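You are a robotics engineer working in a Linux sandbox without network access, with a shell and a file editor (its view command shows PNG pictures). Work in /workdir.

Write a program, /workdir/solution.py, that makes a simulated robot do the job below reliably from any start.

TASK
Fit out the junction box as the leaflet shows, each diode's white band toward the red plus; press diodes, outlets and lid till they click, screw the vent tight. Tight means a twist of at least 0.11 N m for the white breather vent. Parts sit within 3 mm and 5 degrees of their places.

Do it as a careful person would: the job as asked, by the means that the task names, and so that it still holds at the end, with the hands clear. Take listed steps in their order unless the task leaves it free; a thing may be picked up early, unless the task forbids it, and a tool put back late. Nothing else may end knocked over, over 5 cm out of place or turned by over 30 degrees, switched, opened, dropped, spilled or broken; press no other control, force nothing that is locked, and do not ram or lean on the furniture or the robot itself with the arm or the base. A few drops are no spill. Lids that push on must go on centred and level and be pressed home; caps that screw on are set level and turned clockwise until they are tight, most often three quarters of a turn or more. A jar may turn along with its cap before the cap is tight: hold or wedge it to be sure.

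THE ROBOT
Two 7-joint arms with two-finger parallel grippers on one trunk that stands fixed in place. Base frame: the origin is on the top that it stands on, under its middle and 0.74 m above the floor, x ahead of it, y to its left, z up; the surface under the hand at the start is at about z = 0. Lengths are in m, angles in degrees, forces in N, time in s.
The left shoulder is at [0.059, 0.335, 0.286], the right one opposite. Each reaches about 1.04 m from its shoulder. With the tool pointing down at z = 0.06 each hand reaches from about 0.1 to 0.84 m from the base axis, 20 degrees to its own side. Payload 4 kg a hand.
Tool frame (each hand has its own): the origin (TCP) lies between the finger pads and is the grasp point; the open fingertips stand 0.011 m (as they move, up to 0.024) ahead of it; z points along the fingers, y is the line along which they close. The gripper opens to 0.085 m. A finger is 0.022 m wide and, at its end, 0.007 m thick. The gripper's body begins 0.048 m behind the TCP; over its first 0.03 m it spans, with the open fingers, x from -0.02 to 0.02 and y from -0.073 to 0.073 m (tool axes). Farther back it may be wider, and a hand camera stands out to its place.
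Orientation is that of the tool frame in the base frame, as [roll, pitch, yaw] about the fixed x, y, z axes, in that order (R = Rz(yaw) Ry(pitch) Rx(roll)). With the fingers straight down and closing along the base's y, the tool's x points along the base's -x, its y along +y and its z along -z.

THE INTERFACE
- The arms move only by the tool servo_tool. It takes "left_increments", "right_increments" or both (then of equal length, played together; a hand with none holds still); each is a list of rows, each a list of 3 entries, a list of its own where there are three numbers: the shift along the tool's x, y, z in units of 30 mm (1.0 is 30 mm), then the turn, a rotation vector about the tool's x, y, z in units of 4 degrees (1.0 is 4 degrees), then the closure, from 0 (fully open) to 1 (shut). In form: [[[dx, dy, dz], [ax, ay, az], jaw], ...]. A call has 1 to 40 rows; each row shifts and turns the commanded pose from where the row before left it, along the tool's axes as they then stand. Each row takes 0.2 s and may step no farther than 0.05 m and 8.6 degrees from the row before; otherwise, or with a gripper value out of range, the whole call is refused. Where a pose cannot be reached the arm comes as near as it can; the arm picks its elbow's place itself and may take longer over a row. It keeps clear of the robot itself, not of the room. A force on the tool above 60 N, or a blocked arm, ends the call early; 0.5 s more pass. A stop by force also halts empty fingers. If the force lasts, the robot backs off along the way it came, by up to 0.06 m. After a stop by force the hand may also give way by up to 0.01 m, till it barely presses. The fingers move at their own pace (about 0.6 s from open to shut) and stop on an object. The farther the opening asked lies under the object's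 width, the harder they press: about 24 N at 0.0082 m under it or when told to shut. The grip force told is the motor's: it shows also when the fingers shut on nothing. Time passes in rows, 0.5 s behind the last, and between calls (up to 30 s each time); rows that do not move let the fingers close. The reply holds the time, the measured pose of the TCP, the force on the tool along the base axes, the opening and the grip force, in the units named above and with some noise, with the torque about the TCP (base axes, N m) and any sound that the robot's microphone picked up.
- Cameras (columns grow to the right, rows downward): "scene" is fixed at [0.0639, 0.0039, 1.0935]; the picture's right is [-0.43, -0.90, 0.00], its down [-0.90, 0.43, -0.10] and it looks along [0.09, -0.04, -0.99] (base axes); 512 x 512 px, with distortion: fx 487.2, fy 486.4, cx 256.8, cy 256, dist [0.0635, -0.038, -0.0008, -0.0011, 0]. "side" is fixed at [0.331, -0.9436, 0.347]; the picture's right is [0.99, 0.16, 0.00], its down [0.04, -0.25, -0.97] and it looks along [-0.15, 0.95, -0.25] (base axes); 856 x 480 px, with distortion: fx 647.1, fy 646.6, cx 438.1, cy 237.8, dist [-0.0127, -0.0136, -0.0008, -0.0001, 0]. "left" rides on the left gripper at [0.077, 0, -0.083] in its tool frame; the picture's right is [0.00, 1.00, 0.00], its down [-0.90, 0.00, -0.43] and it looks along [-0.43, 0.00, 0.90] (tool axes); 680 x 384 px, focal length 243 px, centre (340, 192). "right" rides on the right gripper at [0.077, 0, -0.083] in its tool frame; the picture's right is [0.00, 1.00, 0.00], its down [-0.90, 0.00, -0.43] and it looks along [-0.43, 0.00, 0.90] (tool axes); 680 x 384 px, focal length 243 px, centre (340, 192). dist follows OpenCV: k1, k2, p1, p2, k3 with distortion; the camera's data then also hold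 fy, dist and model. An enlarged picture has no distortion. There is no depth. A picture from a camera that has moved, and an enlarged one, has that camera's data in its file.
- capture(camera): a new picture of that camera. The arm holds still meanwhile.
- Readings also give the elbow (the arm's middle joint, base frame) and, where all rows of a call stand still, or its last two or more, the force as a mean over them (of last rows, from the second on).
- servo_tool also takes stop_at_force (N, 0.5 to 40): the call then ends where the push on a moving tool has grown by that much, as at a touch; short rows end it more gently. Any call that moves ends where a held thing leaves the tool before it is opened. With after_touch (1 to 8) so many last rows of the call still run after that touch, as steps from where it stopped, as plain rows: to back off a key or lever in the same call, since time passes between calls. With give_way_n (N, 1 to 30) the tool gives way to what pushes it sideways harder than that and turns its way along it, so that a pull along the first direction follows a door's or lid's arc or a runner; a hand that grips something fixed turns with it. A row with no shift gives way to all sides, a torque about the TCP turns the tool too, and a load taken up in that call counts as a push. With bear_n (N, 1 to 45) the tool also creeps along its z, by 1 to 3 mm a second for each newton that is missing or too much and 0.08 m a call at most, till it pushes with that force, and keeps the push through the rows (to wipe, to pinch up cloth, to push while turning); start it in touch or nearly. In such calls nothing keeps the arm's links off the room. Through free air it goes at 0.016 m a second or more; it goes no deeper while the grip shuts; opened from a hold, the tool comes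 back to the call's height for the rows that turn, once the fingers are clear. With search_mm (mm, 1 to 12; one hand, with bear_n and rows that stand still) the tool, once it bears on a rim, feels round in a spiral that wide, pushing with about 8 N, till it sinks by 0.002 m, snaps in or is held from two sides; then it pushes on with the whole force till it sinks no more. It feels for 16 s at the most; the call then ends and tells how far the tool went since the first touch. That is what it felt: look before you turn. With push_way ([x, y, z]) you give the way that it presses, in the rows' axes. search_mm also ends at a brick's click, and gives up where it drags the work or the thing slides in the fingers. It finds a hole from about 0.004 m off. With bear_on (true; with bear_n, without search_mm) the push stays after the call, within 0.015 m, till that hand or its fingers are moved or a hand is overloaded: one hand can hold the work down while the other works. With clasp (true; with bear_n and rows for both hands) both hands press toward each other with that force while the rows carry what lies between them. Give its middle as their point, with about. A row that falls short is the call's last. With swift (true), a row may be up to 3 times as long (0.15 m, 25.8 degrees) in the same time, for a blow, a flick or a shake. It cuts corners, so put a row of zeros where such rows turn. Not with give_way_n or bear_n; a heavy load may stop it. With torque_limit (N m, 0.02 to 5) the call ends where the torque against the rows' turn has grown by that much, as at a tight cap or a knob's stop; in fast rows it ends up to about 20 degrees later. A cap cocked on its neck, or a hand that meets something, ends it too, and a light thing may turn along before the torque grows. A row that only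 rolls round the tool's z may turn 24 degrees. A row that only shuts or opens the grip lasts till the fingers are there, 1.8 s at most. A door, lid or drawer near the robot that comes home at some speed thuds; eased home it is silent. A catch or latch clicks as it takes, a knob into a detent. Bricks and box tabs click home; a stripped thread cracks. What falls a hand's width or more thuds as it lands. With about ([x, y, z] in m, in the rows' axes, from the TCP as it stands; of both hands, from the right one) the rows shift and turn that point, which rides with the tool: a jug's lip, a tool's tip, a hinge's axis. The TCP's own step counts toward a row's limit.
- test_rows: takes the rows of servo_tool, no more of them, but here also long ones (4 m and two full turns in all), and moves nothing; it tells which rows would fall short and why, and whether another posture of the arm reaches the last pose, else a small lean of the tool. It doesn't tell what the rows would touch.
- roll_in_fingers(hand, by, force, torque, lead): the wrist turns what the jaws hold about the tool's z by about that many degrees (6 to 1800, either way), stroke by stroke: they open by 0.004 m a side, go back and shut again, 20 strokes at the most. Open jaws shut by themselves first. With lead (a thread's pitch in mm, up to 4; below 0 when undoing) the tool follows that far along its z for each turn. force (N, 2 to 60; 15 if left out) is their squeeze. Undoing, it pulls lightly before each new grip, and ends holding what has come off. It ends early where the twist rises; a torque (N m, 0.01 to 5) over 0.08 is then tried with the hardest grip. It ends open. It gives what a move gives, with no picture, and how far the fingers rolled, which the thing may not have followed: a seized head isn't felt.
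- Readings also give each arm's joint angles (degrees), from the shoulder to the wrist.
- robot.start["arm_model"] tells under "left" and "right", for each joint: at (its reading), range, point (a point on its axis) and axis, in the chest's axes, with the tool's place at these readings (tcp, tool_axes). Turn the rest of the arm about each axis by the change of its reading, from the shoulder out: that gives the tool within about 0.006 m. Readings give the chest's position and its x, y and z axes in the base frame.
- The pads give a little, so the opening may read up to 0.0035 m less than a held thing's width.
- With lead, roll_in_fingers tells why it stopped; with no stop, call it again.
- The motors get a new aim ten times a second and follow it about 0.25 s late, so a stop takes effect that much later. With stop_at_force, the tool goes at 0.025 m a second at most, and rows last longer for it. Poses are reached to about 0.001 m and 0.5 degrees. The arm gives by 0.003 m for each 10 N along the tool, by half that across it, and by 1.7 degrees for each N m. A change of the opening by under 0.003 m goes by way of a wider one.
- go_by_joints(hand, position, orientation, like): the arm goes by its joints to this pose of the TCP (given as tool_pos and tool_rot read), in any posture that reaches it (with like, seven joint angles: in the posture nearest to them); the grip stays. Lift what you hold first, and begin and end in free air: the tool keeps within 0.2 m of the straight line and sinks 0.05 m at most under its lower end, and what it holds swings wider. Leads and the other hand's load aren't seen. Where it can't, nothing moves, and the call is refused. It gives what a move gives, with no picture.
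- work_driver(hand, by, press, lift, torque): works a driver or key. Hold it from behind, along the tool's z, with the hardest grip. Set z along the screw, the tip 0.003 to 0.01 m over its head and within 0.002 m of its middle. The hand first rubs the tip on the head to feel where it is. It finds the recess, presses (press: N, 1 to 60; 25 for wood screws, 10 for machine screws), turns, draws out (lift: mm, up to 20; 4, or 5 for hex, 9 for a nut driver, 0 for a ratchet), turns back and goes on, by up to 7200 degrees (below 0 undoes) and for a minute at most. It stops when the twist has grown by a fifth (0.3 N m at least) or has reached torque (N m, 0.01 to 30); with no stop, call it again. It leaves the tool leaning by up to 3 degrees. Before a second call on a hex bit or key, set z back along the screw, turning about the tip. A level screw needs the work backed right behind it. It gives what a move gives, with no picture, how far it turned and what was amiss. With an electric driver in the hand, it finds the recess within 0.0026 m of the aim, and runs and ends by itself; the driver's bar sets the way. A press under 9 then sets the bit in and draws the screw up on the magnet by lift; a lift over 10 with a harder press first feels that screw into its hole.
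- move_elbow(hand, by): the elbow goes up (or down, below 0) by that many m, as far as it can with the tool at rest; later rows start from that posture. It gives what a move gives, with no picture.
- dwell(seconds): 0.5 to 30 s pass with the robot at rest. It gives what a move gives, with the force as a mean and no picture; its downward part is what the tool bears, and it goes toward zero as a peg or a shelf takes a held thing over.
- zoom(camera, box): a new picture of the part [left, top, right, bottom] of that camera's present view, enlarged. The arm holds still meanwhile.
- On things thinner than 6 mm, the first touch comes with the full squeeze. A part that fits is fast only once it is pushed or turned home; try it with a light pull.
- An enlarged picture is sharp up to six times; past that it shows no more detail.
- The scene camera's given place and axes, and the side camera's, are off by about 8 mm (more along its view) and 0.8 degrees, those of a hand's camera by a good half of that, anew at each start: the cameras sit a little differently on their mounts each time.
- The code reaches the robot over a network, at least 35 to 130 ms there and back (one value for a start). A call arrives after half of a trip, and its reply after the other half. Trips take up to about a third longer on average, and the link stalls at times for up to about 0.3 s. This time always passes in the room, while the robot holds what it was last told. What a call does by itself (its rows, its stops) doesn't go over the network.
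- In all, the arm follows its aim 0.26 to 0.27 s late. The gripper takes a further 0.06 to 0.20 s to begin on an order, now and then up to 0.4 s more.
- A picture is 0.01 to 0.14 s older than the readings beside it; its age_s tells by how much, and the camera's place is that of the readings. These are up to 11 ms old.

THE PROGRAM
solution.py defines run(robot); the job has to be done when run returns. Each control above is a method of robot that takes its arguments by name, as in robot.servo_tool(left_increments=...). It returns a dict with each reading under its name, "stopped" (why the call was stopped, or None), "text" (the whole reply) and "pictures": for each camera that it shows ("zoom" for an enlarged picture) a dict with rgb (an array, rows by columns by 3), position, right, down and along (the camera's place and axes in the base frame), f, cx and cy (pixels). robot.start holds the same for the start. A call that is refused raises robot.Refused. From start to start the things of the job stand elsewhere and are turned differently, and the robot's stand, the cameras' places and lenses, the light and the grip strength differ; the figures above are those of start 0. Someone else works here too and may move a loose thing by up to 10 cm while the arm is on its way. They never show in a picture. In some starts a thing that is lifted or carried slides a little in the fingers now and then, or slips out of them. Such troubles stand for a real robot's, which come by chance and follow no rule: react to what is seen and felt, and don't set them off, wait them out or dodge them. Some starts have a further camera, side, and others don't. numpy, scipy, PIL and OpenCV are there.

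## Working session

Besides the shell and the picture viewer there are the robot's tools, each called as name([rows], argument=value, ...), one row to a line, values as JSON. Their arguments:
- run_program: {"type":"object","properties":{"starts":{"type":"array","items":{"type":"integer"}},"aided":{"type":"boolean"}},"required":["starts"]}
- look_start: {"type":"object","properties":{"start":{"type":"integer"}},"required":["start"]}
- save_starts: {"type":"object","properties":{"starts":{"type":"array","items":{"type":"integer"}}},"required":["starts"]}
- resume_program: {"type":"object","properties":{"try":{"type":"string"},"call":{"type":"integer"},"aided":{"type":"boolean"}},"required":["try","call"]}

Start 0 reads:
time: 0.0
left_tool_pos: [0.4829, 0.2489, 0.2445]
left_tool_rot: [-180.0, 0.0, 180.0]
left_ft_force: [0.0, -0.4, -0.6]
left_moment: [0.03, 0.01, 0.03]
left_gripper_width: 0.085
left_gripper_force: 0.0
left_joint angles: [-12.2, 23.4, -32.6, 93.1, 13.4, 67.4, 156.5]
left_elbow: [0.2197, 0.3694, 0.6722]
right_tool_pos: [0.4169, -0.1942, 0.3461]
right_tool_rot: [179.9, 0.1, -180.0]
right_ft_force: [0.0, 0.3, 0.1]
right_moment: [0.0, -0.03, 0.0]
right_gripper_width: 0.0853
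right_gripper_force: 0.1
right_joint angles: [-23.7, 18.0, -60.2, 87.2, 15.6, 83.8, 143.0]
right_elbow: [0.1688, -0.3891, 0.6864]
chest position: [-0.0002, -0.0, 0.2858]
chest axes: [[1.0, 0.0, 0.0], [0.0, 1.0, 0.0], [0.0, 0.0, 1.0]]
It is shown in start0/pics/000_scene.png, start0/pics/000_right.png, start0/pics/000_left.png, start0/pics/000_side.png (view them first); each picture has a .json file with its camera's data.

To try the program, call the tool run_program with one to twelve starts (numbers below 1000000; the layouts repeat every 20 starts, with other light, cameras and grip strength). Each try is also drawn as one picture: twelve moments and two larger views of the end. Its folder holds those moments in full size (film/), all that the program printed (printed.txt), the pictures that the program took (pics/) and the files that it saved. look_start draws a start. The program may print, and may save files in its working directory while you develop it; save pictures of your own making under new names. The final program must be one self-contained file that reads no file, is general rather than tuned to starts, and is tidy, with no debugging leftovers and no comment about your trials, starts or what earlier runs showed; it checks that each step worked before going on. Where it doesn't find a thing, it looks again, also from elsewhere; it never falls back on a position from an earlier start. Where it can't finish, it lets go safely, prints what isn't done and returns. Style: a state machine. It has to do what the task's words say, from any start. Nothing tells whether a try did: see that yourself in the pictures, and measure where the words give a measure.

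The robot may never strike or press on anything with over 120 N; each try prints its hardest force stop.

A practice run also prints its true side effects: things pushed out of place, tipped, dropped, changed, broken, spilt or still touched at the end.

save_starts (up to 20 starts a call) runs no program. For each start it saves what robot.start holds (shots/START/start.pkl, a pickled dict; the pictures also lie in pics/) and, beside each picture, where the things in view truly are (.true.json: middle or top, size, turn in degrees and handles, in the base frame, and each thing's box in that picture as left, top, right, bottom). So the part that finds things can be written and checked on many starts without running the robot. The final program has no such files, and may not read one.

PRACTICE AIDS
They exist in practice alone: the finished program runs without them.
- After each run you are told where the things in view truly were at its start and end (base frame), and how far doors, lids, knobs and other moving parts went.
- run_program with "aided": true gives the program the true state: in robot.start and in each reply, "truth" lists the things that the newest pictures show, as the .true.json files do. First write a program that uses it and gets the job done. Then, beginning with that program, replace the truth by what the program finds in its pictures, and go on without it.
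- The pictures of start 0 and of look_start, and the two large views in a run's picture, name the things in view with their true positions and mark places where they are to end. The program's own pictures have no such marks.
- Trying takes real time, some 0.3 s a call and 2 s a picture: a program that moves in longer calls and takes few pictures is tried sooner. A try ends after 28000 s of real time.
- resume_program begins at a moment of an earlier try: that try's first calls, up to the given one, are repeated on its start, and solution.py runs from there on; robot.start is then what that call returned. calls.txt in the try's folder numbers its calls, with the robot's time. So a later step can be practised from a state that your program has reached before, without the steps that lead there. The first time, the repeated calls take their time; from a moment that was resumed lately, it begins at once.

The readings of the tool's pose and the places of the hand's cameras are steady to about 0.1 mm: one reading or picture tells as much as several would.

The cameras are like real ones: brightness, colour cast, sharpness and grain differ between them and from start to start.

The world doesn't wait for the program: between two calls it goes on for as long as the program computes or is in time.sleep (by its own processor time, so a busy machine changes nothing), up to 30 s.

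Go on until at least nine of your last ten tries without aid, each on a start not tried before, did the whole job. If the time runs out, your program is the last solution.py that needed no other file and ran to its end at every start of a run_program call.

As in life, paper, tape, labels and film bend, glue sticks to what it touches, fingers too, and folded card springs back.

```bash
cd /workdir; ls -laR . | head -50; cat start0/pics/*.json; nproc; free -g; python3 -c "import cv2, scipy, numpy; print(cv2.__version__, scipy.__version__, numpy.__version__)"
```

```text
.:
total 16
drwxr-xr-x  4 agent agent 4096 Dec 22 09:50 .
drwxr-xr-x 22 root  root  4096 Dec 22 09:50 ..
drwxr-xr-x  2 agent agent 4096 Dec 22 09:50 pics
drwxr-xr-x  3 agent agent 4096 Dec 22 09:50 start0

./pics:
total 8
drwxr-xr-x 2 agent agent 4096 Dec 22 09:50 .
drwxr-xr-x 4 agent agent 4096 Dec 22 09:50 ..

./start0:
total 12
drwxr-xr-x 3 agent agent 4096 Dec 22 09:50 .
drwxr-xr-x 4 agent agent 4096 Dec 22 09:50 ..
drwxr-xr-x 2 agent agent 4096 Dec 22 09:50 pics

./start0/pics:
total 1524
drwxr-xr-x 2 agent agent   4096 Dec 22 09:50 .
drwxr-xr-x 3 agent agent   4096 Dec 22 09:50 ..
-rw-r--r-- 1 agent agent    195 Jan  1  1970 000_left.json
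-rw-r--r-- 1 agent agent 345040 Jan  1  1970 000_left.png
-rw-r--r-- 1 agent agent    196 Jan  1  1970 000_right.json
-rw-r--r-- 1 agent agent 335515 Jan  1  1970 000_right.png
-rw-r--r-- 1 agent agent    278 Jan  1  1970 000_scene.json
-rw-r--r-- 1 agent agent 357693 Jan  1  1970 000_scene.png
-rw-r--r-- 1 agent agent    275 Jan  1  1970 000_side.json
-rw-r--r-- 1 agent agent 491148 Jan  1  1970 000_side.png
{"position": [0.4058, 0.2492, 0.3271], "right": [0.0011, 1.0, 0.0011], "down": [0.9031, -0.0015, 0.4295], "along": [0.4295, 0.0006, -0.9031], "f": 242.6, "cx": 340.0, "cy": 192.0, "age_s": 0.028}{"position": [0.3396, -0.1943, 0.4287], "right": [0.0016, 1.0, 0.0024], "down": [0.9025, -0.0025, 0.4306], "along": [0.4307, 0.0015, -0.9025], "f": 242.6, "cx": 340.0, "cy": 192.0, "age_s": 0.025}{"position": [0.0639, 0.0039, 1.0935], "right": [-0.4308, -0.9024, 0.0], "down": [-0.8978, 0.4286, -0.1014], "along": [0.0915, -0.0437, -0.9948], "f": 487.2, "cx": 256.8, "cy": 256.0, "fy": 486.4, "dist": [0.0635, -0.038, -0.0008, -0.0011, 0], "model": "radial", "age_s": 0.081}{"position": [0.331, -0.9436, 0.347], "right": [0.9874, 0.158, 0.0], "down": [0.0402, -0.2509, -0.9672], "along": [-0.1529, 0.955, -0.2541], "f": 647.1, "cx": 438.1, "cy": 237.8, "fy": 646.6, "dist": [-0.0127, -0.0136, -0.0008, -0.0001, 0], "model": "radial", "age_s": 0.063}2
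               total        used        free      shared  buff/cache   available
Mem:               3           0           3           0           0           3
Swap:              0           0           0
4.12.0 1.16.1 2.3.5
```

View /workdir/start0/pics/000_scene.png

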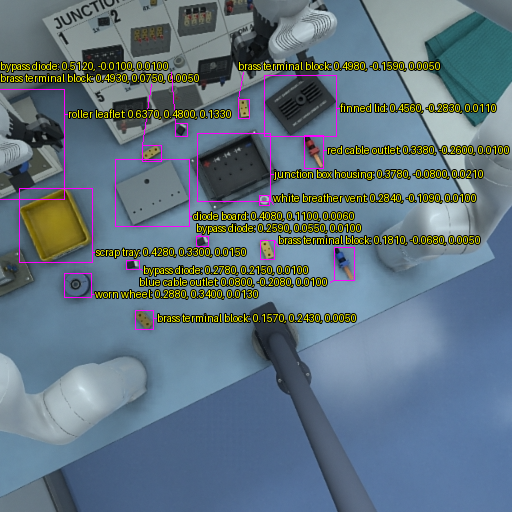

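View /workdir/start0/pics/000_right.png

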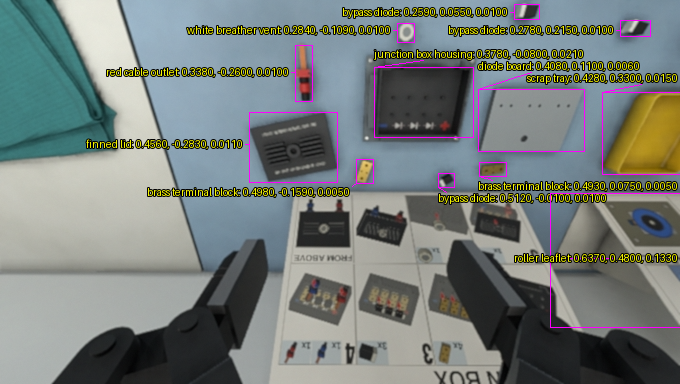

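View /workdir/start0/pics/000_left.png

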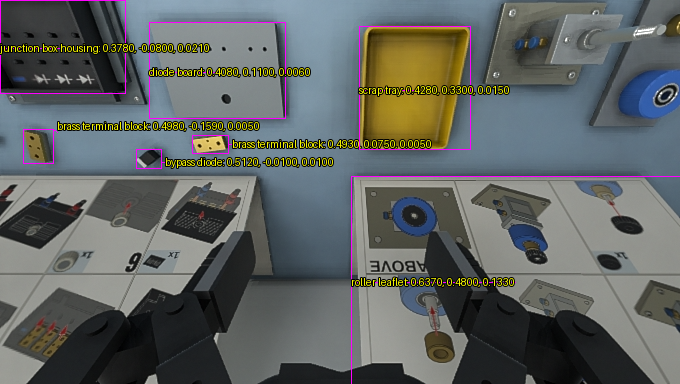

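View /workdir/start0/pics/000_side.png

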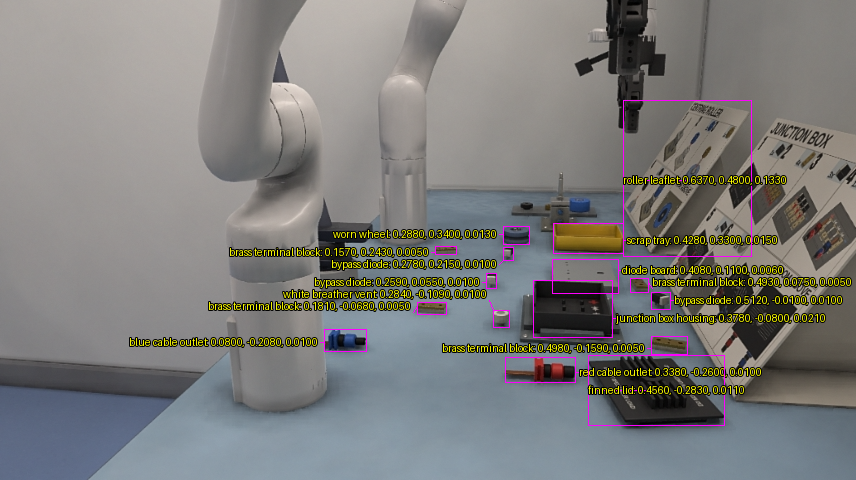

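save_starts(starts=[0,1,2,3,4,5,6,7,8,9,10,11,12,13,14,15,16,17,18,19])

```text
shots/0: start.pkl, pics/000_scene.true.json, pics/000_right.true.json, pics/000_left.true.json, pics/000_side.true.json
shots/1: start.pkl, pics/000_scene.true.json, pics/000_right.true.json, pics/000_left.true.json, pics/000_side.true.json
shots/2: start.pkl, pics/000_scene.true.json, pics/000_right.true.json, pics/000_left.true.json, pics/000_side.true.json
shots/3: start.pkl, pics/000_scene.true.json, pics/000_right.true.json, pics/000_left.true.json, pics/000_side.true.json
shots/4: start.pkl, pics/000_scene.true.json, pics/000_right.true.json, pics/000_left.true.json, pics/000_side.true.json
shots/5: start.pkl, pics/000_scene.true.json, pics/000_right.true.json, pics/000_left.true.json, pics/000_side.true.json
shots/6: start.pkl, pics/000_scene.true.json, pics/000_right.true.json, pics/000_left.true.json, pics/000_side.true.json
shots/7: start.pkl, pics/000_scene.true.json, pics/000_right.true.json, pics/000_left.true.json, pics/000_side.true.json
shots/8: start.pkl, pics/000_scene.true.json, pics/000_right.true.json, pics/000_left.true.json, pics/000_side.true.json
shots/9: start.pkl, pics/000_scene.true.json, pics/000_right.true.json, pics/000_left.true.json, pics/000_side.true.json
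shots/10: start.pkl, pics/000_scene.true.json, pics/000_right.true.json, pics/000_left.true.json, pics/000_side.true.json
shots/11: start.pkl, pics/000_scene.true.json, pics/000_right.true.json, pics/000_left.true.json, pics/000_side.true.json
shots/12: start.pkl, pics/000_scene.true.json, pics/000_right.true.json, pics/000_left.true.json, pics/000_side.true.json
shots/13: start.pkl, pics/000_scene.true.json, pics/000_right.true.json, pics/000_left.true.json, pics/000_side.true.json
shots/14: start.pkl, pics/000_scene.true.json, pics/000_right.true.json, pics/000_left.true.json, pics/000_side.true.json
shots/15: start.pkl, pics/000_scene.true.json, pics/000_right.true.json, pics/000_left.true.json, pics/000_side.true.json
shots/16: start.pkl, pics/000_scene.true.json, pics/000_right.true.json, pics/000_left.true.json, pics/000_side.true.json
shots/17: start.pkl, pics/000_scene.true.json, pics/000_right.true.json, pics/000_left.true.json, pics/000_side.true.json
shots/18: start.pkl, pics/000_scene.true.json, pics/000_right.true.json, pics/000_left.true.json, pics/000_side.true.json
shots/19: start.pkl, pics/000_scene.true.json, pics/000_right.true.json, pics/000_left.true.json, pics/000_side.true.json
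```

look_start(start=1)

```text
time: 0.0
left_tool_pos: [0.5087, 0.3667, 0.2607]
left_tool_rot: [-180.0, 0.0, -180.0]
left_ft_force: [0.6, -0.1, -0.4]
left_moment: [0.03, -0.02, 0.0]
left_gripper_width: 0.0853
left_gripper_force: 0.1
left_joint angles: [22.1, 24.2, 39.8, 89.4, -16.0, 72.2, -159.9]
left_elbow: [0.2211, 0.2673, 0.669]
right_tool_pos: [0.367, -0.0829, 0.3389]
right_tool_rot: [180.0, 0.0, 180.0]
right_ft_force: [-0.7, -0.1, -0.1]
right_moment: [0.01, 0.04, 0.04]
right_gripper_width: 0.0853
right_gripper_force: 0.1
right_joint angles: [27.0, 12.2, -14.8, 87.3, 3.1, 81.0, 138.1]
right_elbow: [0.14, -0.2936, 0.6939]
chest position: [0.0001, -0.0001, 0.2857]
chest axes: [[1.0, 0.0004, 0.0], [-0.0004, 1.0, 0.0], [0.0, 0.0, 1.0]]
pictures: runs/002_start1/pics/000_scene.png, runs/002_start1/pics/000_right.png, runs/002_start1/pics/000_left.png, runs/002_start1/pics/000_side.png
```

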